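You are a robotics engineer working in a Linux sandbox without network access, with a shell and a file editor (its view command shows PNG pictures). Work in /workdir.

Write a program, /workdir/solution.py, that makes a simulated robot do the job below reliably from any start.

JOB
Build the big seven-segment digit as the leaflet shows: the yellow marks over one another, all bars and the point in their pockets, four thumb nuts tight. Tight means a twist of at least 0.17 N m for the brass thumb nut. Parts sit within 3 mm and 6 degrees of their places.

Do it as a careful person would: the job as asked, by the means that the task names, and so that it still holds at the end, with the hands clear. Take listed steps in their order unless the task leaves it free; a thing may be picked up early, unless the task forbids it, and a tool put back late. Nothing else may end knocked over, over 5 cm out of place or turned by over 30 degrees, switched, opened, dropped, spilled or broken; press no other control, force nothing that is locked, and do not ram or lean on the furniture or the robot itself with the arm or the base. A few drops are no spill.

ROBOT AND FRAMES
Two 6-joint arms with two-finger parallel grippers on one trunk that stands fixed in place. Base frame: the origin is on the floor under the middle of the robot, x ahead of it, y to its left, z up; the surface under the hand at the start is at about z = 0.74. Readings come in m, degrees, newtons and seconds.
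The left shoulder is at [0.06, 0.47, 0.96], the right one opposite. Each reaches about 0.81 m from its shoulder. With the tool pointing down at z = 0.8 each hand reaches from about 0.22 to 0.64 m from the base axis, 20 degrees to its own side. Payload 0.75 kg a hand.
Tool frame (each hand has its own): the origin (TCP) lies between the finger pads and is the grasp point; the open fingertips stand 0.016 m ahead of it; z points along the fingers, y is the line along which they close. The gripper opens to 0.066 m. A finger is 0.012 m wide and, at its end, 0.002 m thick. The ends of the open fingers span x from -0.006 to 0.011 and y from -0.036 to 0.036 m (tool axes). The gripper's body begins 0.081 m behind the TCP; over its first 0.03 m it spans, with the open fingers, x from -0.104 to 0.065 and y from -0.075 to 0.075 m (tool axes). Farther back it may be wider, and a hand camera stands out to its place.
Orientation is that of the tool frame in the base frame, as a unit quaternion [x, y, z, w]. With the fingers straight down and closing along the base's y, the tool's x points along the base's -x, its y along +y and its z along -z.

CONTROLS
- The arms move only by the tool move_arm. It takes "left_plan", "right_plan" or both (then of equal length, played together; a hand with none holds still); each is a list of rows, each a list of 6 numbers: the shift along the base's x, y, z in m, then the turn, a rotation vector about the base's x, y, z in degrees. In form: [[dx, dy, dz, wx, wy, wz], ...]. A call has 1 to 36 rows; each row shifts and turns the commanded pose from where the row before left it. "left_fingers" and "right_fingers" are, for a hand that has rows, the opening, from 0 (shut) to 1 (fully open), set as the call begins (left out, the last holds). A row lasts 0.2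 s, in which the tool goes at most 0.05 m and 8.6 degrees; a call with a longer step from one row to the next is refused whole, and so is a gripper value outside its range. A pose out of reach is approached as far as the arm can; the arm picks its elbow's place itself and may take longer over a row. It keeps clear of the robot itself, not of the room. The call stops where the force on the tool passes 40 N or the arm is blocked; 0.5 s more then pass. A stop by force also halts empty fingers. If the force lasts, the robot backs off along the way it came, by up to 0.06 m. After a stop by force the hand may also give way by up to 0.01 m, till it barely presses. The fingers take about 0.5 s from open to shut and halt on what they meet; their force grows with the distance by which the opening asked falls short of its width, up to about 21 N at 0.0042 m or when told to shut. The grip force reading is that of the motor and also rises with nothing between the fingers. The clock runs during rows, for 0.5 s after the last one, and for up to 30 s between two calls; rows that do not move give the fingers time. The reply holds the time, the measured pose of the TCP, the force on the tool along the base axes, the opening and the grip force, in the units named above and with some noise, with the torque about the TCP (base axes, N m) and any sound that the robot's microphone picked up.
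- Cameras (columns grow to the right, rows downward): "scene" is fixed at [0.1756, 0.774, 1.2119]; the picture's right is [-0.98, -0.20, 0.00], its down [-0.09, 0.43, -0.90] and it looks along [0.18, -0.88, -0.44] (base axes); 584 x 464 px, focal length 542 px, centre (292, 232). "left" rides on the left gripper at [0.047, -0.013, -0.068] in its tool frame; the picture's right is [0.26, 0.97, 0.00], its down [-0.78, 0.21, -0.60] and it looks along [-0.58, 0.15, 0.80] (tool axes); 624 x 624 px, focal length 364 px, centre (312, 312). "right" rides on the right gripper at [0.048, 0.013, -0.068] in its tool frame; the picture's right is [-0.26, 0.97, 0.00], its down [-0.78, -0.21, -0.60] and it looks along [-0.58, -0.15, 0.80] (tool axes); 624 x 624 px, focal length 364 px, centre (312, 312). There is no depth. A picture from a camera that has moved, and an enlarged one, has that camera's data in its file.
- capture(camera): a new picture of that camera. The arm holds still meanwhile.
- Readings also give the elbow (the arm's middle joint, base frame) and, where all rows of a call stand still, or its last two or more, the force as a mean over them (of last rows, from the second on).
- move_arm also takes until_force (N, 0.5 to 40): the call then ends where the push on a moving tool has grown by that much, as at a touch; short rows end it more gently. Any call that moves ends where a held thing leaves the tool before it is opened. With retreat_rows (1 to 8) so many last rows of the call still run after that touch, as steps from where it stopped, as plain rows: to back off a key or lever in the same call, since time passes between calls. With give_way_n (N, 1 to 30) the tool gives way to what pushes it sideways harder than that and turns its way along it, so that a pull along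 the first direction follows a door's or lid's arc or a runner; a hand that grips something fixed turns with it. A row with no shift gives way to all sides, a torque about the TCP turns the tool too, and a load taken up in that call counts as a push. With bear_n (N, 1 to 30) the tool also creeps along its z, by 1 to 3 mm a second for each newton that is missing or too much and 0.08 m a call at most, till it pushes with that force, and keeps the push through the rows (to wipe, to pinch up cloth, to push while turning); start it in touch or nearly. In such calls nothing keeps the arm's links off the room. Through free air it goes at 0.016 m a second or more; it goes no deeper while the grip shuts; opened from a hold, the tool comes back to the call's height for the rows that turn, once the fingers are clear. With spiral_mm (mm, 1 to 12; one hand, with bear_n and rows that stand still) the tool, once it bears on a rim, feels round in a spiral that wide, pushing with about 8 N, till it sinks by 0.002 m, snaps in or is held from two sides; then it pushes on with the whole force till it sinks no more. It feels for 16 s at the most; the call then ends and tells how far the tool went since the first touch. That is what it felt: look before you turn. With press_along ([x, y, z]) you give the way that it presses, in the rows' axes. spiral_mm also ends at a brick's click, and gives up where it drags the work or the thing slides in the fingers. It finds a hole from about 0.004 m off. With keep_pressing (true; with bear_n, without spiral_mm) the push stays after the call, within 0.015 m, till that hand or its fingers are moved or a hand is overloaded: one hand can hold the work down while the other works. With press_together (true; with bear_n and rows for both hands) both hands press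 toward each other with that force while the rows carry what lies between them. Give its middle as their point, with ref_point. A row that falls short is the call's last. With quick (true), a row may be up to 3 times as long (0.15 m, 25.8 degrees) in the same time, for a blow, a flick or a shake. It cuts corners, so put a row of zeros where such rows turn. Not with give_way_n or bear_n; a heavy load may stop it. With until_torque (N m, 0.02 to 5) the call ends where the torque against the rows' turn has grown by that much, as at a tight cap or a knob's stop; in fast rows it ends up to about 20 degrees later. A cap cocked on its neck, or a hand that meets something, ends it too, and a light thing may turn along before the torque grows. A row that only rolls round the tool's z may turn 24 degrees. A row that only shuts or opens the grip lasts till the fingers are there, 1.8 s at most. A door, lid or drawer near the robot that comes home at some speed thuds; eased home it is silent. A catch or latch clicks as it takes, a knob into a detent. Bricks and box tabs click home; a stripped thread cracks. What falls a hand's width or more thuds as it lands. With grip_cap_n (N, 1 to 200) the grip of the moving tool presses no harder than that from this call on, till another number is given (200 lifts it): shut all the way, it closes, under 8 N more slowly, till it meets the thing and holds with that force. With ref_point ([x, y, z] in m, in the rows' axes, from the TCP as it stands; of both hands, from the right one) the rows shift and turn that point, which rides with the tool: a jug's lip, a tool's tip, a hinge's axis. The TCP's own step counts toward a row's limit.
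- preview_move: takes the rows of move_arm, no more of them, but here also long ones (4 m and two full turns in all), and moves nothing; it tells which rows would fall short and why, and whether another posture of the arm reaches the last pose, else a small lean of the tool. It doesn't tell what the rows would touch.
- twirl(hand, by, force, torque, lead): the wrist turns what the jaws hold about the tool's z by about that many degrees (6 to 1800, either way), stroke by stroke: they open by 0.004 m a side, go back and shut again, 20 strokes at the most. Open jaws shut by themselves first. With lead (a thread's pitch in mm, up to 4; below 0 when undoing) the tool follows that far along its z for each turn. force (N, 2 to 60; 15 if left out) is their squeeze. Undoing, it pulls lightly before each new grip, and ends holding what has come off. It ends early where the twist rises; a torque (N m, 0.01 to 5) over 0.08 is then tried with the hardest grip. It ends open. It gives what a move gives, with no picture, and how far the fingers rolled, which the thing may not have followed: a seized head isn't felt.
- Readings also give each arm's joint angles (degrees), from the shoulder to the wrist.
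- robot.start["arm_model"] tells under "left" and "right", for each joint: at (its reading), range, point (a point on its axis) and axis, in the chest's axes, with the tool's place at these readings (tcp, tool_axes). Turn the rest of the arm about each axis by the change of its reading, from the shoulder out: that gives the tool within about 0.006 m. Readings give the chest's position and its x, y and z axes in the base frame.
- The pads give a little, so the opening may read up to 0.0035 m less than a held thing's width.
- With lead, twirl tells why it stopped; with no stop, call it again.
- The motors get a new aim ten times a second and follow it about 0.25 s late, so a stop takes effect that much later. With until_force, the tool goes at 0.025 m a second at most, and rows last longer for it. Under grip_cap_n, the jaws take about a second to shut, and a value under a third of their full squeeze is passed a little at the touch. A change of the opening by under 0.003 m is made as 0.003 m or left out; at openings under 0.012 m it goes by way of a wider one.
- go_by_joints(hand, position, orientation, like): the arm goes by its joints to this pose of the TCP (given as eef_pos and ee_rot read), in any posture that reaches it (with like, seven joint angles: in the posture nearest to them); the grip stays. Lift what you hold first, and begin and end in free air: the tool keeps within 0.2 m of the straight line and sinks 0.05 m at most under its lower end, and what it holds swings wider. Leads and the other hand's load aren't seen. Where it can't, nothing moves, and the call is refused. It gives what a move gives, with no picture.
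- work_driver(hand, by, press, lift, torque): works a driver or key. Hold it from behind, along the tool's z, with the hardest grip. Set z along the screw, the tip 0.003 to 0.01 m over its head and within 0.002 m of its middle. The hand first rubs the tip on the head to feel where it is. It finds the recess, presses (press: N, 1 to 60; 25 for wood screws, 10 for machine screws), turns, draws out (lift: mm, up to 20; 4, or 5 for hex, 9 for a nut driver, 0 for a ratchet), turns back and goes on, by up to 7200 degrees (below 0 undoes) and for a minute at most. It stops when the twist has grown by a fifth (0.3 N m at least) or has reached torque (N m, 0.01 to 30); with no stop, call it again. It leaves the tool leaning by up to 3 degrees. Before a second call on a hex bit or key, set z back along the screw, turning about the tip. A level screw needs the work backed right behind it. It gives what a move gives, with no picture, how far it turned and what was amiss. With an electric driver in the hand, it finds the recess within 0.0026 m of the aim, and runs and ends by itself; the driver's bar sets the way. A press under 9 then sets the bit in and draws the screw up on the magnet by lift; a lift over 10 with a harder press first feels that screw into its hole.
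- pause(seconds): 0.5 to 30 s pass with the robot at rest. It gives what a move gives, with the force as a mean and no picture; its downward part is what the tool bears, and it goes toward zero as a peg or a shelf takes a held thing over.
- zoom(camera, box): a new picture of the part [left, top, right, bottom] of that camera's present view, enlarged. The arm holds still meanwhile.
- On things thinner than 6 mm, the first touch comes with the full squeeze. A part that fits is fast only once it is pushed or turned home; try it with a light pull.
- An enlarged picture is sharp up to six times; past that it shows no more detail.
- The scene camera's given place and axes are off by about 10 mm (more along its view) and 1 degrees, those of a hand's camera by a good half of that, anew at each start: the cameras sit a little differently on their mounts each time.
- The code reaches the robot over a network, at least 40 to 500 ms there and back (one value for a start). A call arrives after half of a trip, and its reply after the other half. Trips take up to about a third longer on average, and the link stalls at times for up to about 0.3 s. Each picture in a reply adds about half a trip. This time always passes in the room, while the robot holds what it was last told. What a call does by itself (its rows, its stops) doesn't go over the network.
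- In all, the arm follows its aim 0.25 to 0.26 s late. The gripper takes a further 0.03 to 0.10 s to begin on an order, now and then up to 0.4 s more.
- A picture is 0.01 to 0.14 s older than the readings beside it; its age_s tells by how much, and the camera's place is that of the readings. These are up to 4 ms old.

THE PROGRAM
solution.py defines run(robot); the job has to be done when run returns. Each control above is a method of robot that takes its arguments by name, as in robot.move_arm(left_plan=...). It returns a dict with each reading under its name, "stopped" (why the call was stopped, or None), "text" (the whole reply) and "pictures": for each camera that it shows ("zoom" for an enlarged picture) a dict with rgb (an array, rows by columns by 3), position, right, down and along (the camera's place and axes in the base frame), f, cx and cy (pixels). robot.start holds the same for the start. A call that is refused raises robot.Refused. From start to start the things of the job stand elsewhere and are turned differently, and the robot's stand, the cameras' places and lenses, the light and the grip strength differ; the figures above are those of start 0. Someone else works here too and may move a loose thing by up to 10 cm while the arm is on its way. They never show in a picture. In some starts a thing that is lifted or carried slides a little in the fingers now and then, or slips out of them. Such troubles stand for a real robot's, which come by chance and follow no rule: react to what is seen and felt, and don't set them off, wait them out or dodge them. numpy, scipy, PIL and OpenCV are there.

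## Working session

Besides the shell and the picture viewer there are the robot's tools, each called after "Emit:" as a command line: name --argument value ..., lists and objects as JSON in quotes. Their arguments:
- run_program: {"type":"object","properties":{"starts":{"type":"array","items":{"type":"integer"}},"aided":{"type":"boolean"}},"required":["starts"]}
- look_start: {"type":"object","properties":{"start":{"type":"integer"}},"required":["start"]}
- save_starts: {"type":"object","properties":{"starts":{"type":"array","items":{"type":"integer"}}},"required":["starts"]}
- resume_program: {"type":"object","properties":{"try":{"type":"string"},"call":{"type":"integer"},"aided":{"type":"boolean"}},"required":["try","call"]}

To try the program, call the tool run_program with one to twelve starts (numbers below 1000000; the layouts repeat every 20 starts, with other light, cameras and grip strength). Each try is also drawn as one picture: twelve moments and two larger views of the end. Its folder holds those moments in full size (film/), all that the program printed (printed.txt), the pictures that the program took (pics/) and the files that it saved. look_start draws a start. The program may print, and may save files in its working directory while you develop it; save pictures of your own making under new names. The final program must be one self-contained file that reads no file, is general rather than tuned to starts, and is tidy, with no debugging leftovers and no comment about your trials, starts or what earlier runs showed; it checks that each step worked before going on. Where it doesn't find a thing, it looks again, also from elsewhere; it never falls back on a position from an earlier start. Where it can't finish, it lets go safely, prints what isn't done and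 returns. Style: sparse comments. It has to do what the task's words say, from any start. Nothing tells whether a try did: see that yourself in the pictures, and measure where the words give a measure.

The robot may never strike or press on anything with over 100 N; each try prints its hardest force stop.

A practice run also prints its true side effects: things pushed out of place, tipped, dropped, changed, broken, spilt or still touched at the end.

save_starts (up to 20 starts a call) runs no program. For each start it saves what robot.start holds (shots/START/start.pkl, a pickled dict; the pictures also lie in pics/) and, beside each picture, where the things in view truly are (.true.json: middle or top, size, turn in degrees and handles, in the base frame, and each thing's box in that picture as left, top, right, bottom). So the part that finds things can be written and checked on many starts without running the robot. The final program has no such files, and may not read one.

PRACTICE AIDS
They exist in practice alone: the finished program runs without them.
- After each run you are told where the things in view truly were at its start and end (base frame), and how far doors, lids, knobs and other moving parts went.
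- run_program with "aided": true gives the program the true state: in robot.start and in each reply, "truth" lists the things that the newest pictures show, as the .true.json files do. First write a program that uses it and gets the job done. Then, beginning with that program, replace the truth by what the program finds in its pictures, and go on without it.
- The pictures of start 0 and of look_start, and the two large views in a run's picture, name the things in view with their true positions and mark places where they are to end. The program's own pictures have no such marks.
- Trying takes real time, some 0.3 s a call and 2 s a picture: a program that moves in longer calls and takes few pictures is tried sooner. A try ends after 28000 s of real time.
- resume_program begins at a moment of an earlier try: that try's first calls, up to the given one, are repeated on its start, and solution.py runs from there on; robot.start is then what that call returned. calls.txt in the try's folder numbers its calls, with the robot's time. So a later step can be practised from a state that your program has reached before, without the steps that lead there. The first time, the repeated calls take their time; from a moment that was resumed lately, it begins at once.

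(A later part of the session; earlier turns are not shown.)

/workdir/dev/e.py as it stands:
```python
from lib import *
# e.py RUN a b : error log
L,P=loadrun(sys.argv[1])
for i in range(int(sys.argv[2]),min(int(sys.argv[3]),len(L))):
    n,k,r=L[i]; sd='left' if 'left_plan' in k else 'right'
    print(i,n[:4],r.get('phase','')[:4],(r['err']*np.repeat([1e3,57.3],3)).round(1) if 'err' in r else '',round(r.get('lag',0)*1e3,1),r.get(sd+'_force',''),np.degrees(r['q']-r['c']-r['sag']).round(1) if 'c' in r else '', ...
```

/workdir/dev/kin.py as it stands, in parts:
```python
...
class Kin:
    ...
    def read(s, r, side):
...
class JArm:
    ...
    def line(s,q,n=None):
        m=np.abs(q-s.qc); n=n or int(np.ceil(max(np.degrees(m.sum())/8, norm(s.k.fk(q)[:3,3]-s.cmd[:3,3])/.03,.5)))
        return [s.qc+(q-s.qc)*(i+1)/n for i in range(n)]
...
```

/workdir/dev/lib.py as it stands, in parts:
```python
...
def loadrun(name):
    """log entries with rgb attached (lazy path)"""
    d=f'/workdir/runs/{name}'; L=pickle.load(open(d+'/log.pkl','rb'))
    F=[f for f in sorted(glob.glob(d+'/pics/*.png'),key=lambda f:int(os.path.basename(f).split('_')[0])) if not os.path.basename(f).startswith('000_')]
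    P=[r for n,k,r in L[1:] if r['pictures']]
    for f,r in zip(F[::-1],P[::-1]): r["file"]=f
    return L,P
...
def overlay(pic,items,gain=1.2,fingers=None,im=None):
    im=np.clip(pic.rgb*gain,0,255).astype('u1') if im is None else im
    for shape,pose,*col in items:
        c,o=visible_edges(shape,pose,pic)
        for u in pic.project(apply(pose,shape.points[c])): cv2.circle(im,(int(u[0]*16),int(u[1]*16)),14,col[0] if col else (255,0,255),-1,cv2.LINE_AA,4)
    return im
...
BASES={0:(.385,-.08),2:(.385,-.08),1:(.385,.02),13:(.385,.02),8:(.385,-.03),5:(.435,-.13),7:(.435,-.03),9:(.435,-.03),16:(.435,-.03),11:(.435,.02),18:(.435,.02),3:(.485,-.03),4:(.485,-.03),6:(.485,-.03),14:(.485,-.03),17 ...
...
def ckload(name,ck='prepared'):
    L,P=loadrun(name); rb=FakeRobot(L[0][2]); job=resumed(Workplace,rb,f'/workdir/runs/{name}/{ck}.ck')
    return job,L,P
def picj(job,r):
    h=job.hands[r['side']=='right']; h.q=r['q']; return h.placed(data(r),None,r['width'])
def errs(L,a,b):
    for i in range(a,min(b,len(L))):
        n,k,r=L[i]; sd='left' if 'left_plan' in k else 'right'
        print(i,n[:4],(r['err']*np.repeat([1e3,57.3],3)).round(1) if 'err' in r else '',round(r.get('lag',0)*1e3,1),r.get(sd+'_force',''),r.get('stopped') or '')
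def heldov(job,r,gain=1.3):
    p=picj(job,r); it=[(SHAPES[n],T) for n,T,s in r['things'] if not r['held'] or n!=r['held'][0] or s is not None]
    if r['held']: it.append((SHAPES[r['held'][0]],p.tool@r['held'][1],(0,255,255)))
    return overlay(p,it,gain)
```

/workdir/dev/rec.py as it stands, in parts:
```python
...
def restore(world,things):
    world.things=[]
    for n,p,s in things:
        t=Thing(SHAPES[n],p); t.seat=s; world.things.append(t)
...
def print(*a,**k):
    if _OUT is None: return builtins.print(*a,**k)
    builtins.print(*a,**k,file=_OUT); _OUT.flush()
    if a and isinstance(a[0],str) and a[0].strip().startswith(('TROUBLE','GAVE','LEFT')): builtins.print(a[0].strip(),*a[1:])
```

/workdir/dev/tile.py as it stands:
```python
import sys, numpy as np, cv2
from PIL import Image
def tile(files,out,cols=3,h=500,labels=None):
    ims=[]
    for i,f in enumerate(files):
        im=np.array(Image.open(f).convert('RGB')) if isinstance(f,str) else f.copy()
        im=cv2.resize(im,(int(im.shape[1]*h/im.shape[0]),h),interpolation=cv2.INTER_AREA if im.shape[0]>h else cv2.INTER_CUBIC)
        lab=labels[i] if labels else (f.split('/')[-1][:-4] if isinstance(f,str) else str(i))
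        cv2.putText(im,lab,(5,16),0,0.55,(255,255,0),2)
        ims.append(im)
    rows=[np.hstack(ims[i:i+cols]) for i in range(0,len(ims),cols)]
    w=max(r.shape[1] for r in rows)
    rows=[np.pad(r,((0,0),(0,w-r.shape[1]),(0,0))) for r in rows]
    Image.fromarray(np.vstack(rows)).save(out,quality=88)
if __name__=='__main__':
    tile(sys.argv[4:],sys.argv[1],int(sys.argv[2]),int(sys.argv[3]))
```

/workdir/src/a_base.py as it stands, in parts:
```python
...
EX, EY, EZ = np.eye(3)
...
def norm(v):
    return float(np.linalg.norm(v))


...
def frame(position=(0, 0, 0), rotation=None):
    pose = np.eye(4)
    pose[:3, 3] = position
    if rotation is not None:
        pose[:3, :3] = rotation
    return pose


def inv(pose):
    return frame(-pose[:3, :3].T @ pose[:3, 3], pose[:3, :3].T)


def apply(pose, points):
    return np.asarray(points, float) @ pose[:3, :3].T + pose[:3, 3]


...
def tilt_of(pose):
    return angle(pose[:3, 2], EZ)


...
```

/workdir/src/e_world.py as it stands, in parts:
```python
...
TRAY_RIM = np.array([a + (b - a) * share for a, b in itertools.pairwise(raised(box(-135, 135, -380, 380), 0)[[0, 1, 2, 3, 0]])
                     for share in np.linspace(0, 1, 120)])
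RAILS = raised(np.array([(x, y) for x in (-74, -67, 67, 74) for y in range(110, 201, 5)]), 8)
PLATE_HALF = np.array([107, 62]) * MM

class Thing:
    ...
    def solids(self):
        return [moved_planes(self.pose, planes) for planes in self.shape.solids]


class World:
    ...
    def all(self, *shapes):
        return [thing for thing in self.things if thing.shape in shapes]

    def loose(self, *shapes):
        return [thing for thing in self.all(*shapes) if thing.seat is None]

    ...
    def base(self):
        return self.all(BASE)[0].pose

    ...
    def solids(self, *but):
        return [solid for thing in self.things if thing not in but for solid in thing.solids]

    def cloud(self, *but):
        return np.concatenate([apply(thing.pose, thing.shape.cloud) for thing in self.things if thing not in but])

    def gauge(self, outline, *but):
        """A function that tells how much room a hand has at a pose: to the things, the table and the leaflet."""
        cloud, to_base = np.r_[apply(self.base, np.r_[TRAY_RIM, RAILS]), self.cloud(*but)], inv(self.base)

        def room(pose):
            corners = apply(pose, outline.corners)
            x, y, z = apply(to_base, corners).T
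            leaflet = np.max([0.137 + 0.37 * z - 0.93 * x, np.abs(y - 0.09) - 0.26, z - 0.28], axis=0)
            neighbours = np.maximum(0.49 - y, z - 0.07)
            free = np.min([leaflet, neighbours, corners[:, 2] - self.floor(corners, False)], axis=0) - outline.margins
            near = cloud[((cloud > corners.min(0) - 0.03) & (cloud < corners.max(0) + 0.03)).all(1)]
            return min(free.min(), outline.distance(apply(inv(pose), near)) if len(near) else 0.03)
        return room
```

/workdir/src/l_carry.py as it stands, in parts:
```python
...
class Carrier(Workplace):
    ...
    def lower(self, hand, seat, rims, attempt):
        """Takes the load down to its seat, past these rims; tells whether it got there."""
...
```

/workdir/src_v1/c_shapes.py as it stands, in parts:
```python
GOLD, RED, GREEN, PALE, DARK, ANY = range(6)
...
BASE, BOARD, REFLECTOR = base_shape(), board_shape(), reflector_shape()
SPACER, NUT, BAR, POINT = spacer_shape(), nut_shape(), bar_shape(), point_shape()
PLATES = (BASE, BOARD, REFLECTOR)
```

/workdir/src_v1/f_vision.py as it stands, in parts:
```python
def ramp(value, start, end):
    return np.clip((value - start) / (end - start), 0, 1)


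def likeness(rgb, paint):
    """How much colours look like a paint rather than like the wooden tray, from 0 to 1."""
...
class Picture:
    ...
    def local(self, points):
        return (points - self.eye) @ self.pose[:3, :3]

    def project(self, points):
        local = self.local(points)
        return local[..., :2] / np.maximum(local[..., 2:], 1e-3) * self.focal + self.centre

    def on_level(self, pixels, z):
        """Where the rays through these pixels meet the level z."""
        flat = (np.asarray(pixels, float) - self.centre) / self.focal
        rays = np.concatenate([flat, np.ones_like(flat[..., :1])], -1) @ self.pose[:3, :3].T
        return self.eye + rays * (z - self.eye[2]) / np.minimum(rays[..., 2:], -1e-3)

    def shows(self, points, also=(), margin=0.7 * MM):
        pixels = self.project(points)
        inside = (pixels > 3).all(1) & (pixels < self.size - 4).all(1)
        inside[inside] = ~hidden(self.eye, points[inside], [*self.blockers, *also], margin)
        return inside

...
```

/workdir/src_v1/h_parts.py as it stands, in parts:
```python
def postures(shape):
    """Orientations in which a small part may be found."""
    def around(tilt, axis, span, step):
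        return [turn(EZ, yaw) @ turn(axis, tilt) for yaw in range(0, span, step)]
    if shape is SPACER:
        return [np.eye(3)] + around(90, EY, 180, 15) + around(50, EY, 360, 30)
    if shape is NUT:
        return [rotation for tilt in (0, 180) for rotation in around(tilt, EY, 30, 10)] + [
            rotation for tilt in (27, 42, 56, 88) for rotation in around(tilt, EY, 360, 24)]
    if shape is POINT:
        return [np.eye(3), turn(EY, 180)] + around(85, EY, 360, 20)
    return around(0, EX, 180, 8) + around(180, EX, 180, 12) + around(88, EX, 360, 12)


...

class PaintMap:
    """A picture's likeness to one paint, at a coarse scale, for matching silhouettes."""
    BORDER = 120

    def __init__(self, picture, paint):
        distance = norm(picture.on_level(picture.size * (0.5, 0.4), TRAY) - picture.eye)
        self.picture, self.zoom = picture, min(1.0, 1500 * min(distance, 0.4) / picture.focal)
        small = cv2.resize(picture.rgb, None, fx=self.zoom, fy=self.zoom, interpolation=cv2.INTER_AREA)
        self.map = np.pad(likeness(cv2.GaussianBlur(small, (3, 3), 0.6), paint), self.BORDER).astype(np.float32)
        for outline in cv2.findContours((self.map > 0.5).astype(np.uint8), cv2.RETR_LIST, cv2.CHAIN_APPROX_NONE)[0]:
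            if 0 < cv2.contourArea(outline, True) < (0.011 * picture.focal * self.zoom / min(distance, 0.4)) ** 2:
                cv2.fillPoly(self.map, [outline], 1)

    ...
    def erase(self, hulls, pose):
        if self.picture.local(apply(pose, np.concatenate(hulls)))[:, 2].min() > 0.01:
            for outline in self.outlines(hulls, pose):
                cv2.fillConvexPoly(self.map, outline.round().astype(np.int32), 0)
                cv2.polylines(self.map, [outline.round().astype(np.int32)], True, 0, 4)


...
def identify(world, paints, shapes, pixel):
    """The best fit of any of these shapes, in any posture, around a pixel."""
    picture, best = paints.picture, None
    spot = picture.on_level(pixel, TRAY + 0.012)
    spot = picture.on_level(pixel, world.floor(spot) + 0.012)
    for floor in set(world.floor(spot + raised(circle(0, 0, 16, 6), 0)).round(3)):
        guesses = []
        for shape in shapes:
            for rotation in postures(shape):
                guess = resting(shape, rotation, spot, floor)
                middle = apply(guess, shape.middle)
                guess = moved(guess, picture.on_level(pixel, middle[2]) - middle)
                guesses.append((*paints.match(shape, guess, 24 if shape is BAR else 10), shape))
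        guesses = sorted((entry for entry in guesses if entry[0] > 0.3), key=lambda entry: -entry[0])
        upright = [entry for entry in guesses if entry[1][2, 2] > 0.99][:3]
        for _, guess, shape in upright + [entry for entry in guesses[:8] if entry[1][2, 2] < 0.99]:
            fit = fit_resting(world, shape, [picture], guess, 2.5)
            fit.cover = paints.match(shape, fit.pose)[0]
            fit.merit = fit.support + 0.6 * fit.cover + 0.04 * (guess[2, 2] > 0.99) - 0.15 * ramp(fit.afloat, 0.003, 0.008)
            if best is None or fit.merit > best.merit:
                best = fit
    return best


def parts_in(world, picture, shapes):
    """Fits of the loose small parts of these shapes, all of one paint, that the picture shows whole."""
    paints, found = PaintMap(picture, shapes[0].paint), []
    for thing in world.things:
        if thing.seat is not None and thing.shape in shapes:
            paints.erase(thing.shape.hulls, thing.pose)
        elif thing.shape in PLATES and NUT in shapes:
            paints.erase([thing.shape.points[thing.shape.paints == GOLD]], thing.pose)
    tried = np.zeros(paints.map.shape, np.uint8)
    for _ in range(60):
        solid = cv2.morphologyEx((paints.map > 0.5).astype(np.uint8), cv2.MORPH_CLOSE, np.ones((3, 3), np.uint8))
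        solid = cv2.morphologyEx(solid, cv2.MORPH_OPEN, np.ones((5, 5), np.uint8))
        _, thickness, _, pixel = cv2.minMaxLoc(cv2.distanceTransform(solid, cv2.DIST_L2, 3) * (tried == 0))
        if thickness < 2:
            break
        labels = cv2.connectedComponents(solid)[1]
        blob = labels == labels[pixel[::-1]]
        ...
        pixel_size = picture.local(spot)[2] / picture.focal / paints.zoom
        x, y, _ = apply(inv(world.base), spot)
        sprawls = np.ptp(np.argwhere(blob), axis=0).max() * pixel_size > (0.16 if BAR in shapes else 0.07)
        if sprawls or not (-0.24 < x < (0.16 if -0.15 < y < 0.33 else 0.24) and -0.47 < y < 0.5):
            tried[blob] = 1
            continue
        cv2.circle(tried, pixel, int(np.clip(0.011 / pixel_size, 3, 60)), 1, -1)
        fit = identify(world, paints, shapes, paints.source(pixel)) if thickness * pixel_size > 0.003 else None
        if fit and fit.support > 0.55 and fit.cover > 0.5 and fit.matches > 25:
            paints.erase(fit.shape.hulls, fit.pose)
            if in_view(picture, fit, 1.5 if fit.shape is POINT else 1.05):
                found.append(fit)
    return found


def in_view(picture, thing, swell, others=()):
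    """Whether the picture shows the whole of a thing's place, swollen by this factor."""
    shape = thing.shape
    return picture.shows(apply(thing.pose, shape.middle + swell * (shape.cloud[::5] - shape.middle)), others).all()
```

```bash
cd /workdir/dev; cat > t_sp.py <<'E'
from lib import *
def cases(run,a,b,n=6):
    job,L,P=ckload(run,'step0'); out=[]
    M=job.world.base@inv(frame((*BASES[int(run.split('start')[1])%20],.749)))
    for i,(nm,k,r) in enumerate(L):
        if a<i<b and r['pictures'] and 'side' in r:
            out.append((i,r))
    return job,L,M,out
E
python3 - <<'E'
from t_sp import *
ims=[]
for run,a,b,spots in (('032_start215',240,700,[(.546,.381,.75)]),('032_start204',325,800,None)):
    job,L,M,out=cases(run,a,b)
    if spots is None:
        tr={tuple(x['centre'])+(x['tilt'],) for i,r in out for x in r.get('truth',[]) if 'spacer' in x['name']}; print(tr)
        spots=[t[:3] for t in tr if abs(t[0]-.485)<.085 and abs(t[1]+.03)<.07]
    n=0
    for i,r in out:
        p=picj(job,r); s=apply(M,spots[0])
        if p.shows(s[None],margin=.005).all() and 30<p.project(s).min() and p.project(s).max()<594 and n<10:
            u=p.project(s).astype(int); w=int(.045*p.focal/p.local(s)[2]); n+=1
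            im=cv2.getRectSubPix(p.rgb.astype('u1'),(2*w,2*w),(float(u[0]),float(u[1]))); ims.append(cv2.resize(im,(300,300),interpolation=cv2.INTER_CUBIC)); print(i,end=' ')
tile(ims,'../view/a.jpg',5,300)
E
```

```text
251 253 257 259 295 297 303 318 320 322 {(0.577, 0.018, 0.771, 0), (0.394, 0.018, 0.771, 0), (0.435, 0.013, 0.768, 90), (0.451, -0.006, 0.771, 0)}
328 334 339 344 348 352 359 364 368 372 
```

View /workdir/view/a.jpg

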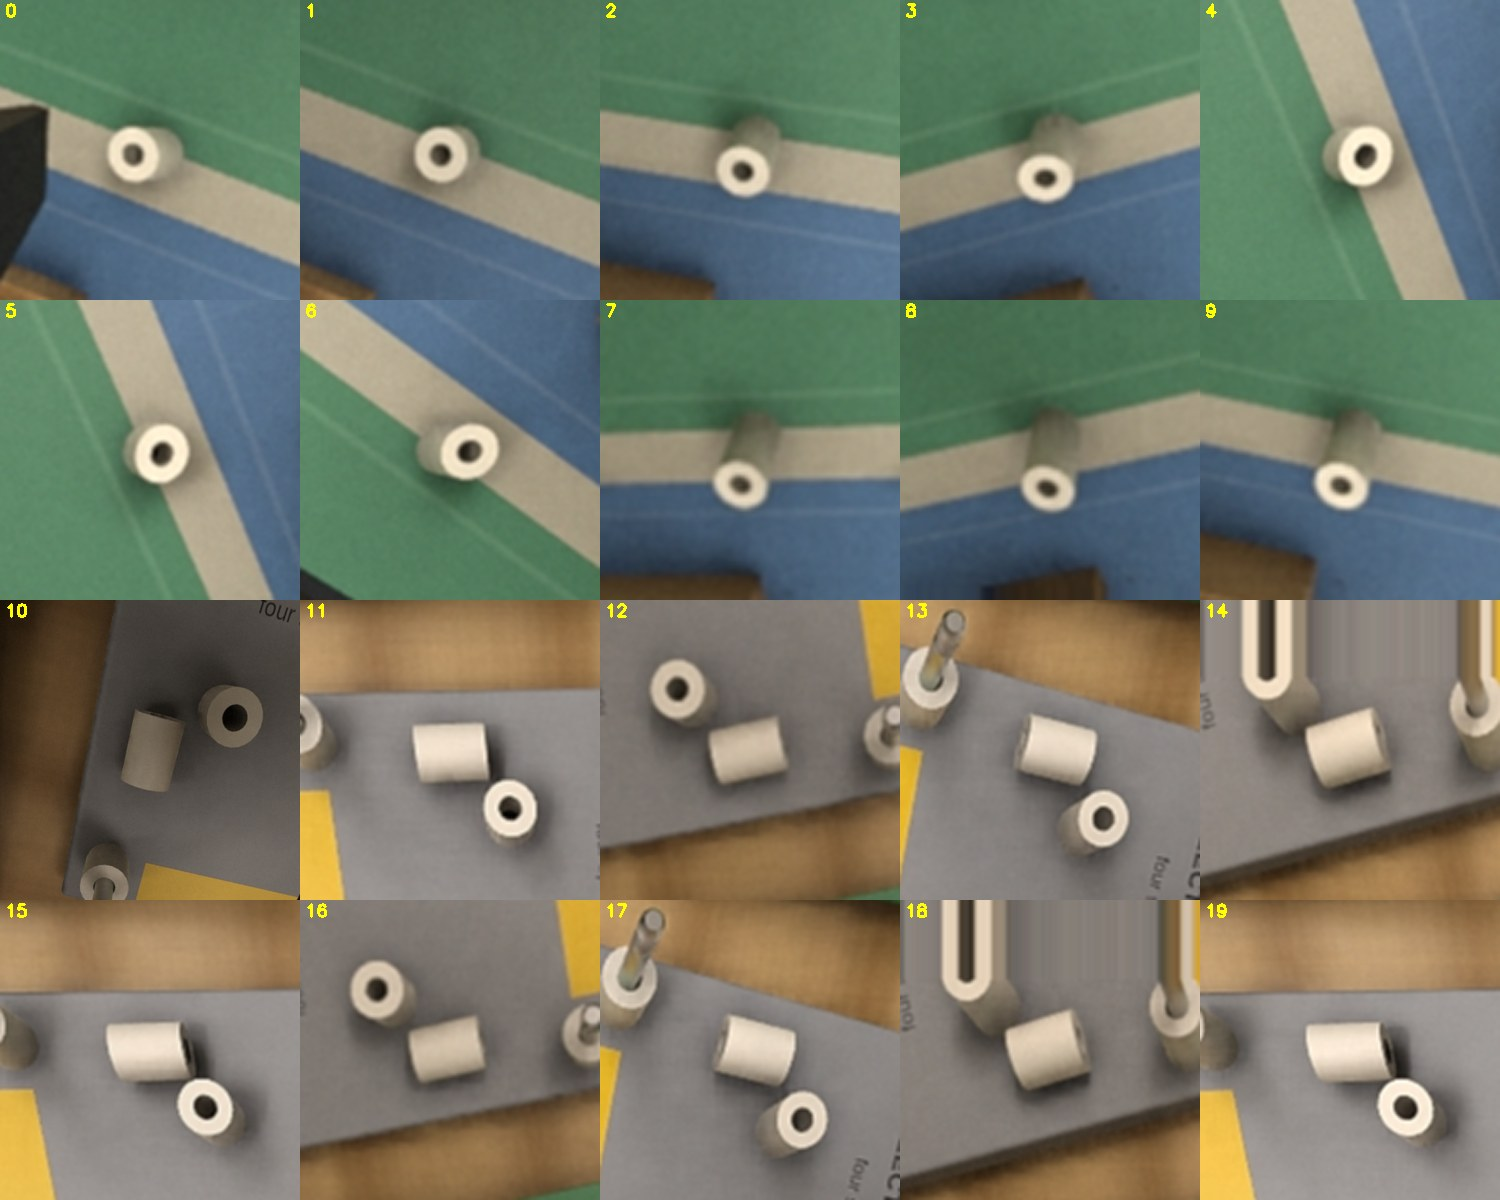

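```bash
cd /workdir/dev; sed -n '4,27p' ../runs/032_start210/out.txt | sed -E "s/(\[-?[0-9.]+ -?[0-9.]+,-?[0-9.]+\]){3}((\[-?[0-9.]+ -?[0-9.]+,-?[0-9.]+\]){4})/.../" | cut -c1-330 | grep -v '^$'; sed -n '110,115p' ../runs/032_start203/out.txt | cut -c1-200;  sed -n '20,24p' ../runs/032_start200/out.txt | cut -c1-250; python3 e.py 032_start203 1748 1754 | cut -c1-150; python3 - <<'E'
from lib import *
L,P=loadrun('032_start203')
for i in range(1748,1754): print(i,L[i][1].get('right_fingers'),len(L[i][1].get('right_plan',[])),L[i][2].get('right_gripper_width'),L[i][2].get('right_grasp_force'))
for run in '200 202 203 204 210 215'.split():
    L,P=loadrun('032_start'+run)
    s=[(i,l[:70]) for i,(n,k,r) in enumerate(L) for l in r.get('text','').split('\n') if 'sound' in l.lower() or 'thud' in l or 'heard' in l]
    print(run,s[:6])
E
```

```text
spacer [92.0, 48.0] c60 left relay 10.5 tilt 0 15,15 pick s0.91 [-1.3 -0.3 0.3 -1.4 2.6 -1.3] err [0.3 -0.4 1.3 -0.4 -0.2 -0.4] w13.5/32
  grip s0.72 n47 [-0.1 -0.3 0.3 0.0 0.1 0.0] in [-1.1 1.0 -1.3 -0.5 0.1 -1.1]  grip s0.77 n51 [0.1 -0.0 -0.2 -0.1 0.1 0.0] off [-1.2 1.0 -1.5 -0.4 0.2 -1.0] 
spacer [92.0, 48.0] c91 right final 7.0 tilt 0 45,45 pick s0.85 [-0.7 -0.7 -0.3 -0.2 -0.3 0.0] err [1.0 0.7 0.5 0.3 0.1 -0.1] w13.5/31
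  grip s0.79 n44 [-3.7 0.3 0.3 -0.4 -1.6 0.4] base s0.90 n47 [0.1 -0.3 0.1 0.0 0.0 0.1] ||in [-0.4 -0.2 -0.1 -0.1 -0.3 -0.4]  grip s0.58 n18 [0.4 0.0 -0.4 0.1 0.5 -0.1] off [0.1 0.1 -0.0 0.3 -0.6 -0.4] sits s0.87 n60 [-0.4 -0.1 0.5 -0.0 -0.2 0.0] 
spacer [92.0, -48.0] c134 left relay 5.0 tilt 0 8,8 pick s0.69 [-0.3 0.7 0.5 -0.4 -0.1 -0.3] err [-0.6 0.3 -0.4 -0.2 0.0 0.1] w13.7/32
  grip s0.92 n62 [0.9 -0.3 -1.4 -0.1 0.1 0.0] in [-1.2 1.8 -1.2 -0.0 0.1 -0.1]  grip s0.93 n63 [-0.0 0.0 0.1 -0.0 -0.0 -0.0] off [-1.3 1.8 -1.2 -0.0 0.1 -0.1] 
spacer [92.0, -48.0] c163 right final 1.8 tilt 0 30,30 pick s0.94 [-0.7 -1.3 -0.0 0.2 -0.3 -0.2] err [-0.7 0.1 1.0 0.4 0.2 0.1] w13.9/32
  grip s0.68 n45 [-0.4 0.2 -0.2 -0.4 0.5 0.2] base s0.94 n90 [-0.1 0.2 -0.1 -0.0 0.1 -0.1] ||in [0.2 0.5 -0.3 -0.2 0.1 0.3]  grip s0.43 n6 [4.0 0.4 2.1 0.3 20.0 -0.3] off [2.4 1.4 3.5 10.3 -17.0 0.3] 
  again
TROUBLE the right arm cannot reach that far c208
  grip s0.74 n47 [-4.3 -0.6 -1.7 0.1 -20.5 -0.0] 
TROUBLE the spacer has slid too far in the fingers c212
  grip s0.88 n59 [0.9 0.3 -1.3 -0.0 0.2 0.0] in [0.6 0.2 -0.3 -0.2 -0.3 0.2]  grip s0.75 n50 [-0.1 -0.0 -0.1 0.3 -0.7 -0.1] off [0.5 0.2 -0.5 -0.9 -0.0 0.3] 
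spacer [92.0, -48.0] c231 right final 2.7 tilt 0 30,30 pick s0.97 [-0.8 -0.8 -0.4 -0.0 -0.4 -0.3] err [0.2 0.3 1.5 -0.0 -0.2 -1.3] w13.1/32
  grip s0.74 n38 [0.1 0.2 -0.3 -0.3 0.5 0.2] base s0.90 n90 [-0.2 -0.2 0.1 -0.0 -0.1 -0.1] ||in [0.3 0.2 -0.6 0.2 -0.4 0.1]  grip s0.48 n20 [0.3 0.1 -0.4 -0.0 0.1 0.0] off [0.7 0.3 -0.8 0.2 -0.5 0.1] sits s0.77 n57 [-0.6 -0.2 0.5 0.1 -0.3 -0.1] 
spacer [-92.0, 48.0] c273 left final 1.0 tilt 0 22,22 pick s1.00 [-0.3 -0.0 0.5 -2.0 0.1 -0.0] err [-0.1 0.4 -0.8 0.4 -0.2 -0.4] w13.9/32
  grip s0.67 n41 [0.4 -0.5 0.1 -0.1 0.4 0.0] base s0.88 n126 [0.2 1.2 -0.4 0.0 -0.1 0.0] ||in [-1.0 0.4 -1.6 0.4 0.1 0.5]  grip s0.55 n23 [0.1 -0.1 -0.0 -0.1 -0.6 -0.1] off [-1.1 0.3 -1.6 0.2 -0.5 0.5] sits s0.73 n41 [-0.1 -1.0 0.3 0.5 0.3 0.0] 
spacer [-92.0, -48.0] c319 left relay 4.4 tilt 0 8,8 pick s0.77 [-0.3 0.0 0.9 -0.0 -0.3 -0.1] err [1.1 -0.5 2.2 -0.1 -0.5 -0.2] w13.5/32
  grip s0.84 n56 [0.1 -0.3 -1.0 -0.2 -0.2 -0.0] in [0.1 0.3 -1.1 -0.0 0.1 -0.1]  grip s0.93 n61 [-0.0 0.0 -0.0 -0.0 -0.1 -0.0] off [0.1 0.3 -1.1 0.0 0.1 -0.1] 
spacer [-92.0, -48.0] c345 right final 1.1 tilt 0 22,22 pick s0.94 [-0.7 -1.6 -0.1 0.1 -0.3 -0.1] err [-1.1 0.6 -0.2 0.2 -0.2 -0.4] w13.9/32
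  grip s0.88 n57 [1.4 0.1 -1.6 0.1 1.0 -0.0] base s0.84 n130 [-0.2 -1.4 0.1 -0.1 0.1 -0.1] |[0.0 -0.8,-0.4]|in [0.2 0.8 -0.1 0.2 -1.0 -0.5]  grip s0.85 n17 [-1.8 -0.2 1.0 0.1 -3.3 -0.0] off [2.1 0.1 0.0 -0.7 -4.2 -0.5] sits s0.63 n45 [-0.3 -0.2 0.7 0.1 0.2 -0.1] checkpoint step1 call 393
lamp board [0.0, 0.0] c399 left relay 7.8 tilt 0 7,8 pick s0.95 [0.2 0.0 -0.5 0.2 -0.2 -0.1] err [1.0 -0.2 -0.0 -0.1 -0.5 0.4] w13.3/32
   825 [1.2 1.9 -1.1 0.1 0.2 0.0] tw 0.15 w22.3 [2.3 0.1 0.7 0.0 -0.3 0.3] [-5.6 -6.7  0.1] nut s0.86 ['[-1.0', '-0.1', '0.2'] z58.3 [(-117.0, 0.814)]
   900 [1.6 0.8 -0.7 -0.1 -0.0 -0.1] tw 0.15 w22.3 [1.8 0.8 -0.6 -0.0 -0.0 0.1] [-3.1 -5.8 -0.1] 
   975 [1.7 1.9 -1.3 0.3 -0.2 -0.2] tw 0.13 w22.4 [4.2 0.9 1.2 0.2 -0.5 0.4] [-5.8 -6.   0. ] 
   1050 [1.7 1.9 -0.8 0.4 -0.2 0.2] 
TROUBLE the right arm stopped (stopped in row 2 (right hand): the held thing left the tool; the commanded pose is now the measured one) c1752
base s0.84 n253 [0.0 0.1 0.2 -0.0 0.0 -0.0] strokes right -37.5 105.0 45.0
reflector [0.0, 0.0] c360 right final 0.0 tilt 0 0,0 base s0.95 n314 [-0.3 -0.2 0.1 -0.1 -0.2 0.4] pick s0.99 [0.5 -0.0 0.1 -0.0 -0.0 -0.0] err [0.7 0.6 0.6 0.3 -0.3 0.4] w21.6/26

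TROUBLE the right arm stopped (stopped in row 8 (right hand): the held thing left the tool; the commanded pose is now the measured one) c373
base s0.84 n360 [-0.0 0.0 0.1 -0.0 -0.0 0.0] 
reflector [0.0, 0.0] c382 right final 1.1 tilt 0 7,7 base s0.95 n303 [0.4 -0.0 0.2 -0.0 -0.1 -0.0] pick s1.00 [0.1 0.1 0.1 -0.1 -0.1 -0.1] err [-0.6 -0.7 0.2 0.1 -0.1 0.0] w21.6/26
1748 move   0.0 [2.4, 0.0, 0.2] [-0.  -1.   1.1  0.1 -0.3 -0.6] 
1749 move   0.0 [8.2, 3.5, -0.6] [ 0.  -0.   0.8 -0.1 -0.  -0.6] 
1750 move   0.0 [-1.3, -1.5, 0.3] [ 0.  -0.9  1.6  0.  -0.2 -0.6] 
1751 move   0.0 [-1.2, -1.4, -1.4] [-0.5 -0.   0.4 -0.3  0.2 -0.1] stopped in row 2 (right hand): the held thing left the tool; the commanded pose is 
1752 move   0.0 [0.3, -0.8, -3.4] [-0.   1.   1.   0.3 -0.3 -0.3] 
1753 go_b   0.0 [1.5, 0.6, -2.8]  
1748 None 2 0.0405 0.0
1749 None 2 0.0405 0.0
1750 None 2 0.0405 0.0
1751 0.0 2 0.0 23.3
1752 None 8 0.0 23.5
1753 None 0 0.0 22.5
200 []
202 []
203 []
204 []
210 []
215 []
```

```bash
cd /workdir/dev; sed -n '97,113p' ../runs/032_start203/out.txt | sed "s/'//g" | cut -c1-170 | tail -16;  python3 e.py 032_start203 1730 1752 | cut -c1-100; python3 - <<'E'
from lib import *
job,L,P=ckload('032_start203','step0')
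idx=[i for i,(n,k,r) in enumerate(L) if r['pictures'] and 1690<i<1775]; print(idx)
tile([heldov(job,L[i][2]) for i in idx[:3]],'../view/a.jpg',3,520)
E
```

```text
base s0.72 n54 [-0.4 0.2 -0.5 0.2 -0.0 -0.1] nut s0.94 [[0.1, -0.4, 0.4] z61.0 
   0 [1.8 -0.0 -2.2 -0.3 0.2 0.1] tw 0.08 w22.3 [2.4 0.2 1.9 -0.1 -0.4 0.3] [ 0.2 -0.9  1. ] 
   75 [1.5 0.7 -1.1 -0.0 0.2 0.1] tw 0.13 w22.3 [2.5 0.9 1.7 -0.1 -0.2 -0.1] [-4.3 -6.1 -0.3] 
   150 [1.9 1.1 -1.2 -0.1 -0.3 -0.0] tw 0.19 w23.5 [1.2 1.2 1.4 -0.1 -0.1 0.1] [-3.5 -5.8  0.5] nut s0.87 [[-1.1, -0.9, -0.2] z60.2 [(-141.0, 0.816)]
   225 [1.3 1.1 -1.1 0.2 0.3 -0.3] tw 0.15 w22.3 [2.2 0.4 0.5 0.0 -0.2 0.3] [-4.5 -5.2 -0.8] 
   300 [2.2 1.6 -1.7 -0.0 -0.1 -0.1] tw 0.18 w22.3 [1.4 0.9 -0.0 -0.1 -0.2 -0.0] [-5.  -5.3  0.4] 
   375 [1.5 1.0 -1.4 -0.1 0.0 0.0] tw 0.14 w22.3 [3.7 1.0 0.6 0.2 -0.7 0.6] [-9.  -8.9  0.8] nut s0.86 [[-0.5, -0.4, 0.1] z59.7 [(-15.0, 0.815)]
   450 [1.7 1.4 -0.5 0.3 -0.3 -0.0] tw 0.18 w22.3 [4.3 1.0 2.5 0.1 -0.6 0.1] [-5.6 -6.7 -0.3] 
   525 [2.0 1.6 -0.8 0.2 -0.1 -0.1] tw 0.13 w23.3 [2.5 1.1 3.5 0.3 -0.5 0.1] [-3.9 -5.4 -0.2] 
   600 [2.2 1.8 -0.5 0.4 -0.3 -0.2] tw 0.16 w22.1 [1.3 1.9 1.6 0.2 -0.2 0.2] [-2.8 -3.1 -1.4] nut s0.76 [[-0.8, -1.6, -0.2] z58.8 [(112.0, 0.815)]
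   675 [2.3 1.4 -0.3 0.3 -0.4 0.2] tw 0.16 w22.3 [3.1 0.5 1.0 -0.0 -0.4 0.6] [-5.7 -7.1  0. ] 
   750 [2.3 2.0 -0.8 0.1 -0.2 -0.1] tw 0.14 w23.8 [1.8 0.3 0.3 -0.2 0.1 -0.2] [-3.3 -3.8  0.2] 
   825 [1.2 1.9 -1.1 0.1 0.2 0.0] tw 0.15 w22.3 [2.3 0.1 0.7 0.0 -0.3 0.3] [-5.6 -6.7  0.1] nut s0.86 [[-1.0, -0.1, 0.2] z58.3 [(-117.0, 0.814)]
   900 [1.6 0.8 -0.7 -0.1 -0.0 -0.1] tw 0.15 w22.3 [1.8 0.8 -0.6 -0.0 -0.0 0.1] [-3.1 -5.8 -0.1] 
   975 [1.7 1.9 -1.3 0.3 -0.2 -0.2] tw 0.13 w22.4 [4.2 0.9 1.2 0.2 -0.5 0.4] [-5.8 -6.   0. ] 
   1050 [1.7 1.9 -0.8 0.4 -0.2 0.2] 
1730 move   0.0 [0.4, 1.3, 0.2] [ 0.  -1.2  1.2  0.1 -0.4 -0.6] 
1731 move   0.0 [10.8, 6.4, 0.0] [-0.2  0.  -0.   0.1 -0.2  0.1] 
1732 move   0.0 [-3.3, -4.3, 0.7] [-0.1 -1.   1.  -0.3  0.1  0.5] 
1733 move   0.0 [-3.1, -5.8, -0.1] [-0.2 -1.2  1.4 -0.2 -0.3  0. ] 
1734 move   0.0 [5.7, 5.2, -0.8] [ 0.  -0.   0.4 -0.2  0.3  0. ] 
1735 move   0.0 [-7.9, -4.7, -0.1] [ 0.3 -1.1  1.  -0.2  0.4  0.4] 
1736 move   0.0 [-7.7, -5.1, 1.4] [ 0.2 -1.1  1.  -0.1  0.3  0.2] 
1737 move   0.0 [3.7, 2.0, 0.1] [ 0.  -1.   1.1  0.2 -0.2 -0.7] 
1738 move   0.0 [-5.8, -5.2, 0.9] [-0.  -1.   1.5  0.2  0.2 -0.8] 
1739 move   0.0 [-6.6, -4.4, 0.6] [ 0.  -1.1  1.5  0.1 -0.1 -0.4] 
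1740 move   0.0 [-4.8, -3.3, -0.2] [-0.  -1.1  1.2 -0.2  0.3 -0.1] 
1741 move   0.0 [8.9, 4.4, 0.6] [-0.2 -0.1  0.1 -0.2 -0.1 -0. ] 
1742 move   0.0 [-8.7, -9.1, 2.5] [-0.1 -1.1  1.2  0.1  0.4 -0. ] 
1743 move   0.0 [-5.8, -6.0, 0.0] [-0.1 -1.1  1.3  0.   0.2  0.1] 
1744 move   0.0 [5.1, 5.1, -1.6] [ 0.   0.1 -0.1 -0.2  0.5  0. ] 
1745 move   0.0 [-8.5, -4.6, 1.0] [ 0.3 -1.2  1.5  0.1 -0.3 -0. ] 
1746 move   0.0 [-7.5, -5.0, 1.0] [ 0.3 -1.2  1.1 -0.3  0.1  0.7] 
1747 move   0.0 [4.6, 3.5, -0.3] [-0.  -0.9  0.9  0.  -0.2 -0.5] 
1748 move   0.0 [2.4, 0.0, 0.2] [-0.  -1.   1.1  0.1 -0.3 -0.6] 
1749 move   0.0 [8.2, 3.5, -0.6] [ 0.  -0.   0.8 -0.1 -0.  -0.6] 
1750 move   0.0 [-1.3, -1.5, 0.3] [ 0.  -0.9  1.6  0.  -0.2 -0.6] 
1751 move   0.0 [-1.2, -1.4, -1.4] [-0.5 -0.   0.4 -0.3  0.2 -0.1] stopped in row 2 (right hand): th
[1699, 1724, 1756, 1760, 1762, 1766, 1770, 1772]
```

View /workdir/view/a.jpg

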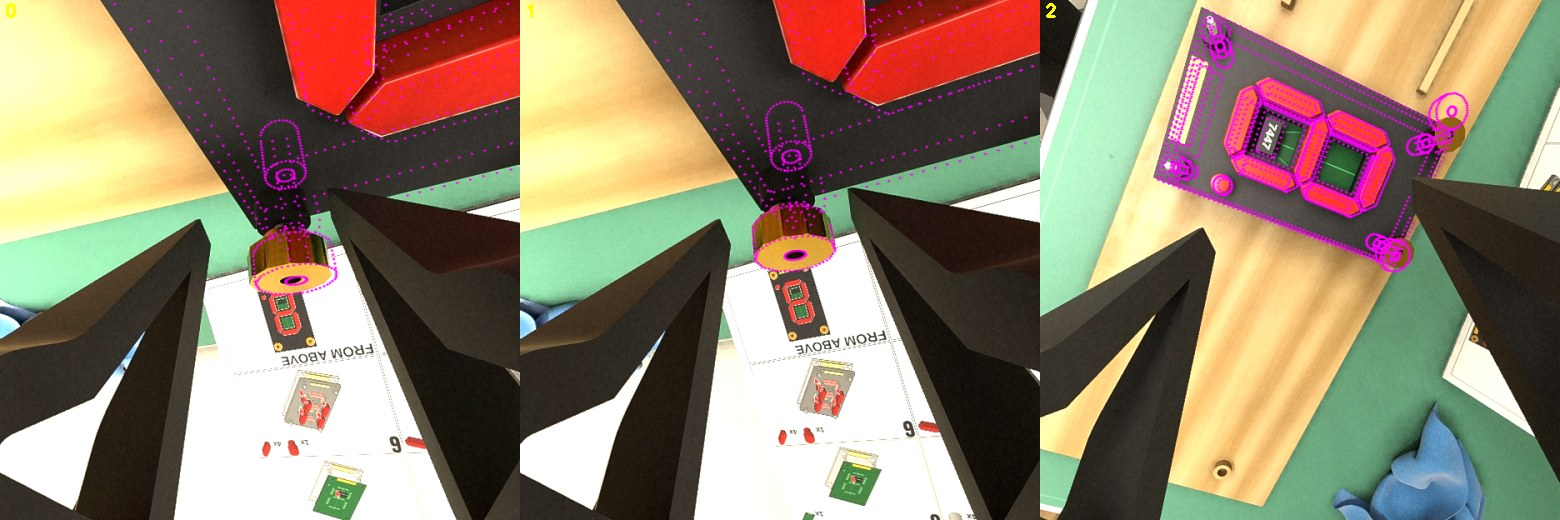

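```bash
cd /workdir/dev; python3 - <<'E'
from lib import *
for run in '200 203 210'.split():
    L,P=loadrun('032_start'+run)
    for side in ('left','right'):
        R=[(i,r) for i,(n,k,r) in enumerate(L) if 'c' in r and r.get('side')==side and not r.get('stopped') and r[side+'_grasp_force']<5]
        I=np.array([i for i,r in R]); Q=np.degrees([r['q'] for i,r in R]); D=np.degrees([r['q']-r['c']-r['sag'] for i,r in R])
        print(run,side,end=' ')
        for a,b in ((20,35),(35,42),(42,50),(50,60),(60,80),(80,130)):
            m=(Q[:,2]>=a)&(Q[:,2]<b)
            if m.sum()>5: print(f'| {a}: n{m.sum()} J2 {np.percentile(D[m,1],10):.1f},{np.percentile(D[m,1],90):.1f} J3 {np.percentile(D[m,2],10):.1f},{np.percentile(D[m,2],90):.1f}',end=' ')
        print()
L,P=loadrun('032_start203')
for i in list(range(1555,1760,9)):
    r=L[i][2]
    if 'c' in r: print(i,r['side'][0],np.degrees(r['q'][1:3]).round(0),np.degrees(r['q']-r['c']-r['sag'])[:3].round(1),end='; ')
E
```

```text
200 left | 42: n8 J2 -0.4,1.1 J3 -0.1,0.6 | 50: n85 J2 -0.3,0.1 J3 -0.0,0.3 | 60: n17 J2 -0.7,0.8 J3 -0.3,0.5 | 80: n72 J2 -0.7,0.6 J3 -0.4,0.4 
200 right | 35: n38 J2 -1.1,0.1 J3 -0.4,0.8 | 42: n30 J2 -1.0,0.0 J3 -0.2,0.8 | 50: n95 J2 -0.8,0.1 J3 -0.2,0.6 | 60: n84 J2 -0.7,0.5 J3 -0.1,0.2 | 80: n170 J2 -0.7,0.6 J3 -0.3,0.3 
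203 left | 42: n57 J2 -0.9,0.9 J3 -0.2,0.8 | 50: n168 J2 -0.8,0.1 J3 -0.2,0.4 | 60: n169 J2 -0.9,0.7 J3 -0.2,0.6 | 80: n133 J2 -0.7,0.6 J3 -0.3,0.5 
203 right | 35: n34 J2 -0.9,0.8 J3 -1.4,0.9 | 42: n122 J2 -1.3,0.0 J3 -0.1,1.5 | 50: n48 J2 -1.1,0.8 J3 -0.1,1.4 | 60: n142 J2 -0.9,0.1 J3 -0.1,0.8 | 80: n101 J2 -0.7,0.8 J3 -0.6,0.6 
210 left | 42: n11 J2 -0.7,0.8 J3 -0.1,1.1 | 50: n47 J2 -0.8,1.1 J3 -0.4,0.4 | 60: n38 J2 -0.8,0.0 J3 -0.2,0.5 | 80: n49 J2 -0.8,0.8 J3 -0.7,0.8 
210 right | 35: n32 J2 -1.2,0.6 J3 -0.3,1.5 | 42: n215 J2 -1.1,0.2 J3 -0.2,1.0 | 50: n86 J2 -0.9,0.1 J3 -0.1,0.6 | 60: n195 J2 -0.8,0.1 J3 -0.2,0.7 | 80: n68 J2 -0.7,0.7 J3 -0.6,0.6 
1555 l [37. 91.] [ 0.  -0.7  0. ]; 1564 l [32. 89.] [-0.4  0.8  0.4]; 1573 r [56. 56.] [ 0.  -0.9  0. ]; 1582 r [58. 57.] [-0.  -0.9  0.2]; 1591 r [54. 51.] [ 0.  -0.8  0.2]; 1609 r [51. 57.] [ 0.  -0.9  0. ]; 1618 r [58. 45.] [ 0.  -0.8  0.7]; 1627 r [58. 45.] [-0.2 -0.1  0.3]; 1636 r [58. 45.] [-0.  -0.   0.4]; 1645 r [58. 45.] [-0.  -1.   1.2]; 1654 r [58. 45.] [-0.1 -0.  -0. ]; 1663 r [58. 45.] [-0.  -1.1  1.2]; 1672 r [58. 45.] [-0.  -0.7  0.8]; 1681 r [58. 46.] [-0.  -0.8  0.5]; 1690 r [58. 45.] [ 0.3 -1.1  1. ]; 1708 r [57. 47.] [ 0.2 -1.4  1.7]; 1717 r [57. 47.] [ 0.2 -1.5  1.8]; 1726 r [57. 47.] [ 0.2 -1.2  1.5]; 1735 r [55. 51.] [ 0.3 -1.1  1. ]; 1744 r [58. 46.] [ 0.   0.1 -0.1]; 
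```

```bash
cd /workdir
cp -r src src_v2; python3 - <<'E'
import re
def sub(f,a,b,n=1):
    s=open(f).read(); assert s.count(a)>=1,(f,a); open(f,'w').write(s.replace(a,b,n))
# deck
sub('src/e_world.py',"PLATE_HALF =","DECK_X, DECK_Z = 0.192, 0.834\nDECK_EDGE = np.linspace((DECK_X, -0.6, DECK_Z), (DECK_X, 0.6, DECK_Z), 120)\nPLATE_HALF =")
sub('src/e_world.py',"to the things, the table and the leaflet.","to things, table, leaflet and the robot's deck.")
sub('src/e_world.py',"np.r_[TRAY_RIM, RAILS]), self.cloud(*but)]","np.r_[TRAY_RIM, RAILS]), DECK_EDGE, self.cloud(*but)]")
sub('src/e_world.py',"            free = np.min([leaflet, neighbours, corners","            deck = np.maximum(corners[:, 0] - DECK_X, corners[:, 2] - DECK_Z) - 0.005\n            free = np.min([leaflet, neighbours, deck, corners")
# contrast
sub('src/h_parts.py','''class PaintMap:''','''def standing_out(light, length):
    """How much brighter each pixel is than the brightest streak of this length that runs through it."""
    size, background = int(length) | 1, np.zeros_like(light)
    for heading in np.arange(12) * np.pi / 12:
        end = np.array([np.cos(heading), np.sin(heading)]) * (size // 2)
        streak = cv2.line(np.zeros((size, size), np.uint8), *[(size // 2 + side * end).round().astype(int) for side in (1, -1)], 1)
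        background = np.maximum(background, cv2.morphologyEx(light, cv2.MORPH_OPEN, streak))
    return np.log((light + 8) / (background + 8))


class PaintMap:''')
sub('src/h_parts.py','''        self.map = np.pad(likeness(cv2.GaussianBlur(small, (3, 3), 0.6), paint), self.BORDER).astype(np.float32)
''','''        small, metre = cv2.GaussianBlur(small, (3, 3), 0.6), picture.focal * self.zoom / min(distance, 0.4)
        alike = likeness(small, paint)
        if paint == PALE:
            _, labels, sizes, _ = cv2.connectedComponentsWithStats((alike > 0.5).astype(np.uint8))
            large = cv2.dilate(((sizes[:, 2:4].max(1) > 0.06 * metre)[labels] & (labels > 0)).astype(np.uint8), None)
            alike = np.where(large, alike * ramp(standing_out(small.mean(2), 0.036 * metre), 0.04, 0.14), alike)
        self.map = np.pad(alike, self.BORDER).astype(np.float32)
''')
sub('src/h_parts.py',"< (0.011 * picture.focal * self.zoom / min(distance, 0.4)) ** 2:","< (0.011 * metre) ** 2:")
sub('src/h_parts.py','''        for _, guess, shape in upright + [entry for entry in guesses[:8] if entry[1][2, 2] < 0.99]:
''','''        if SPACER in shapes:
            upright.append((0, frame(picture.on_level(pixel, floor + SPACER.height) - EZ * SPACER.height), SPACER))
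        for _, guess, shape in upright + [entry for entry in guesses[:8] if entry[1][2, 2] < 0.99]:
''')
sub('src/h_parts.py','''        elif thing.shape in PLATES and NUT in shapes:
            paints.erase([thing.shape.points[thing.shape.paints == GOLD]], thing.pose)
''','''        elif thing.shape in PLATES and BAR not in shapes:
            paints.erase([thing.shape.points[thing.shape.paints == GOLD]], thing.pose)
            if SPACER in shapes and thing.shape is not REFLECTOR:
                paints.erase(thing.shape.hulls[1:], thing.pose)
''')
sub('src/h_parts.py',"fit.support > 0.55 and fit.cover > 0.5 and fit.matches > 25","fit.support > 0.55 and fit.cover > (0.3 if fit.shape is SPACER and fit.support > 0.65 else 0.5) and fit.matches > 25")
sub('src/h_parts.py',"around(88, EX, 360, 12)","around(88, EX, 360, 12) + around(45, EX, 360, 12)")
E
cd dev; cat > t_sp2.py <<'E'
from lib import *
import collections
def go(run,a,b,step=1,show=False):
    job,L,P=ckload(run,'step0'); M=job.world.base@inv(frame((*BASES[int(run.split('start')[1])%20],.749)))
    hit=miss=0; false=[]; missed=[]; errs=[]; t0=time.time(); n=0
    for i,(nm,k,r) in list(enumerate(L)):
        if not(a<i<b and r['pictures'] and 'side' in r and not r['held']): continue
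        n+=1
        if n%step: continue
        restore(job.world,r['things']); p=picj(job,r)
        tr=[(apply(M,x['centre']),x['tilt']) for x in r.get('truth',[]) if 'spacer' in x['name']]
        seated=[t.middle for t in job.world.all(SPACER) if t.seat is not None]
        F=parts_in(job.world,p,(SPACER,))
        for f in F:
            m=apply(f.pose,SPACER.middle); d=min([norm(m-c) for c,_ in tr]+[1])
            if d>.008: false.append((i,(apply(inv(job.world.base),m)*1e3).round().astype(int).tolist(),round(tilt_of(f.pose)),round(f.support,2),round(f.cover,2)))
            else: errs.append(d)
        for c,tl in tr:
            if any(norm(c-s)<.01 for s in seated) or not in_view(p,Thing(SPACER,frame(c-EZ*.01)),1.5,job.world.solids(*job.world.loose(SPACER))): continue
            if any(norm(apply(f.pose,SPACER.middle)-c)<.008 for f in F): hit+=1
            else: miss+=1; missed.append((i,(apply(inv(job.world.base),c)*1e3).round().astype(int).tolist(),round(norm(c-p.eye),2)))
    print(run,'hit',hit,'miss',miss,'false',len(false),'err',np.percentile(errs,[50,95]).round(4)*1e3,f'{(time.time()-t0)/(n/step):.1f}s/pic'); print('  F',false[:8]); print('  M',missed[:10])
if __name__=='__main__':
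    for a in sys.argv[1:]:
        r,x,y,s=a.split(','); go('032_start'+r,int(x),int(y),int(s))
E
(python3 t_sp2.py 204,25,900,3 200,25,300,1 203,25,300,1 > /tmp/a.txt &  python3 t_sp2.py 215,25,900,3 202,25,300,1 210,25,380,1 > /tmp/b.txt; wait); cat /tmp/a.txt /tmp/b.txt | sed 's/np.float64//g; s/np.float32//g'
```

```text
032_start204 hit 10 miss 0 false 0 err [1.  2.8] 0.4s/pic
  F []
  M []
032_start200 hit 17 miss 1 false 0 err [1.5 1.8] 0.3s/pic
  F []
  M [(51, [-116, 377, 10], 0.58)]
032_start203 hit 13 miss 1 false 1 err [0.9 1.6] 0.4s/pic
  F [(39, [-80, 405, 4], 38, (0.63), 0.6)]
  M [(39, [-82, 367, 10], 0.59)]
032_start215 hit 23 miss 3 false 3 err [1.9 6. ] 0.3s/pic
  F [(322, [63, 468, 3], 48, (0.76), 0.71), (335, [64, 468, 3], 49, (0.76), 0.74), (841, [65, 468, 3], 49, (0.71), 0.68)]
  M [(322, [61, 461, 1], 0.4), (335, [61, 461, 1], 0.42), (841, [61, 461, 1], 0.42)]
032_start202 hit 18 miss 0 false 1 err [0.9 1.8] 0.3s/pic
  F [(33, [92, 424, -1], 96, (0.6), 0.63)]
  M []
032_start210 hit 11 miss 0 false 1 err [1.6 2.6] 0.3s/pic
  F [(35, [-90, -106, 21], 40, (0.64), 0.56)]
  M []
```

```bash
cd /workdir/dev; python3 - <<'E'
from lib import *
job,L,P=ckload('032_start204','step0'); ims=[]
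for i,(n,k,r) in enumerate(L):
    if r['pictures'] and 'side' in r and (120<i<136 or 322<i<345) and not r['held']:
        restore(job.world,r['things']); p=picj(job,r); F=parts_in(job.world,p,(SPACER,))
        print(i,n,[((apply(inv(job.world.base),apply(f.pose,SPACER.middle))*1e3).round().astype(int).tolist(),round(tilt_of(f.pose)),float(round(f.support,2)),round(f.cover,2)) for f in F])
        if n=='zoom': ims.append(overlay(p,[(SPACER,f.pose) for f in F],1.5))
tile(ims,'../view/a.jpg',2,500)
E
```

```text
127 zoom [([-50, 43, 22], 0, 0.96, 0.8)]
133 capture [([-49, 43, 22], 0, 0.73, 0.77)]
328 zoom [([-35, 24, 22], 0, 0.91, 0.74), ([-50, 43, 19], 89, 0.87, 0.72)]
334 capture [([-50, 43, 19], 91, 0.75, 0.88), ([-34, 25, 21], 0, 0.8, 0.87)]
339 capture [([-34, 24, 21], 0, 0.84, 0.74), ([-50, 43, 19], 86, 0.89, 0.94)]
344 capture [([-34, 25, 21], 0, 0.78, 0.7), ([-49, 44, 18], 88, 0.82, 0.8)]
```

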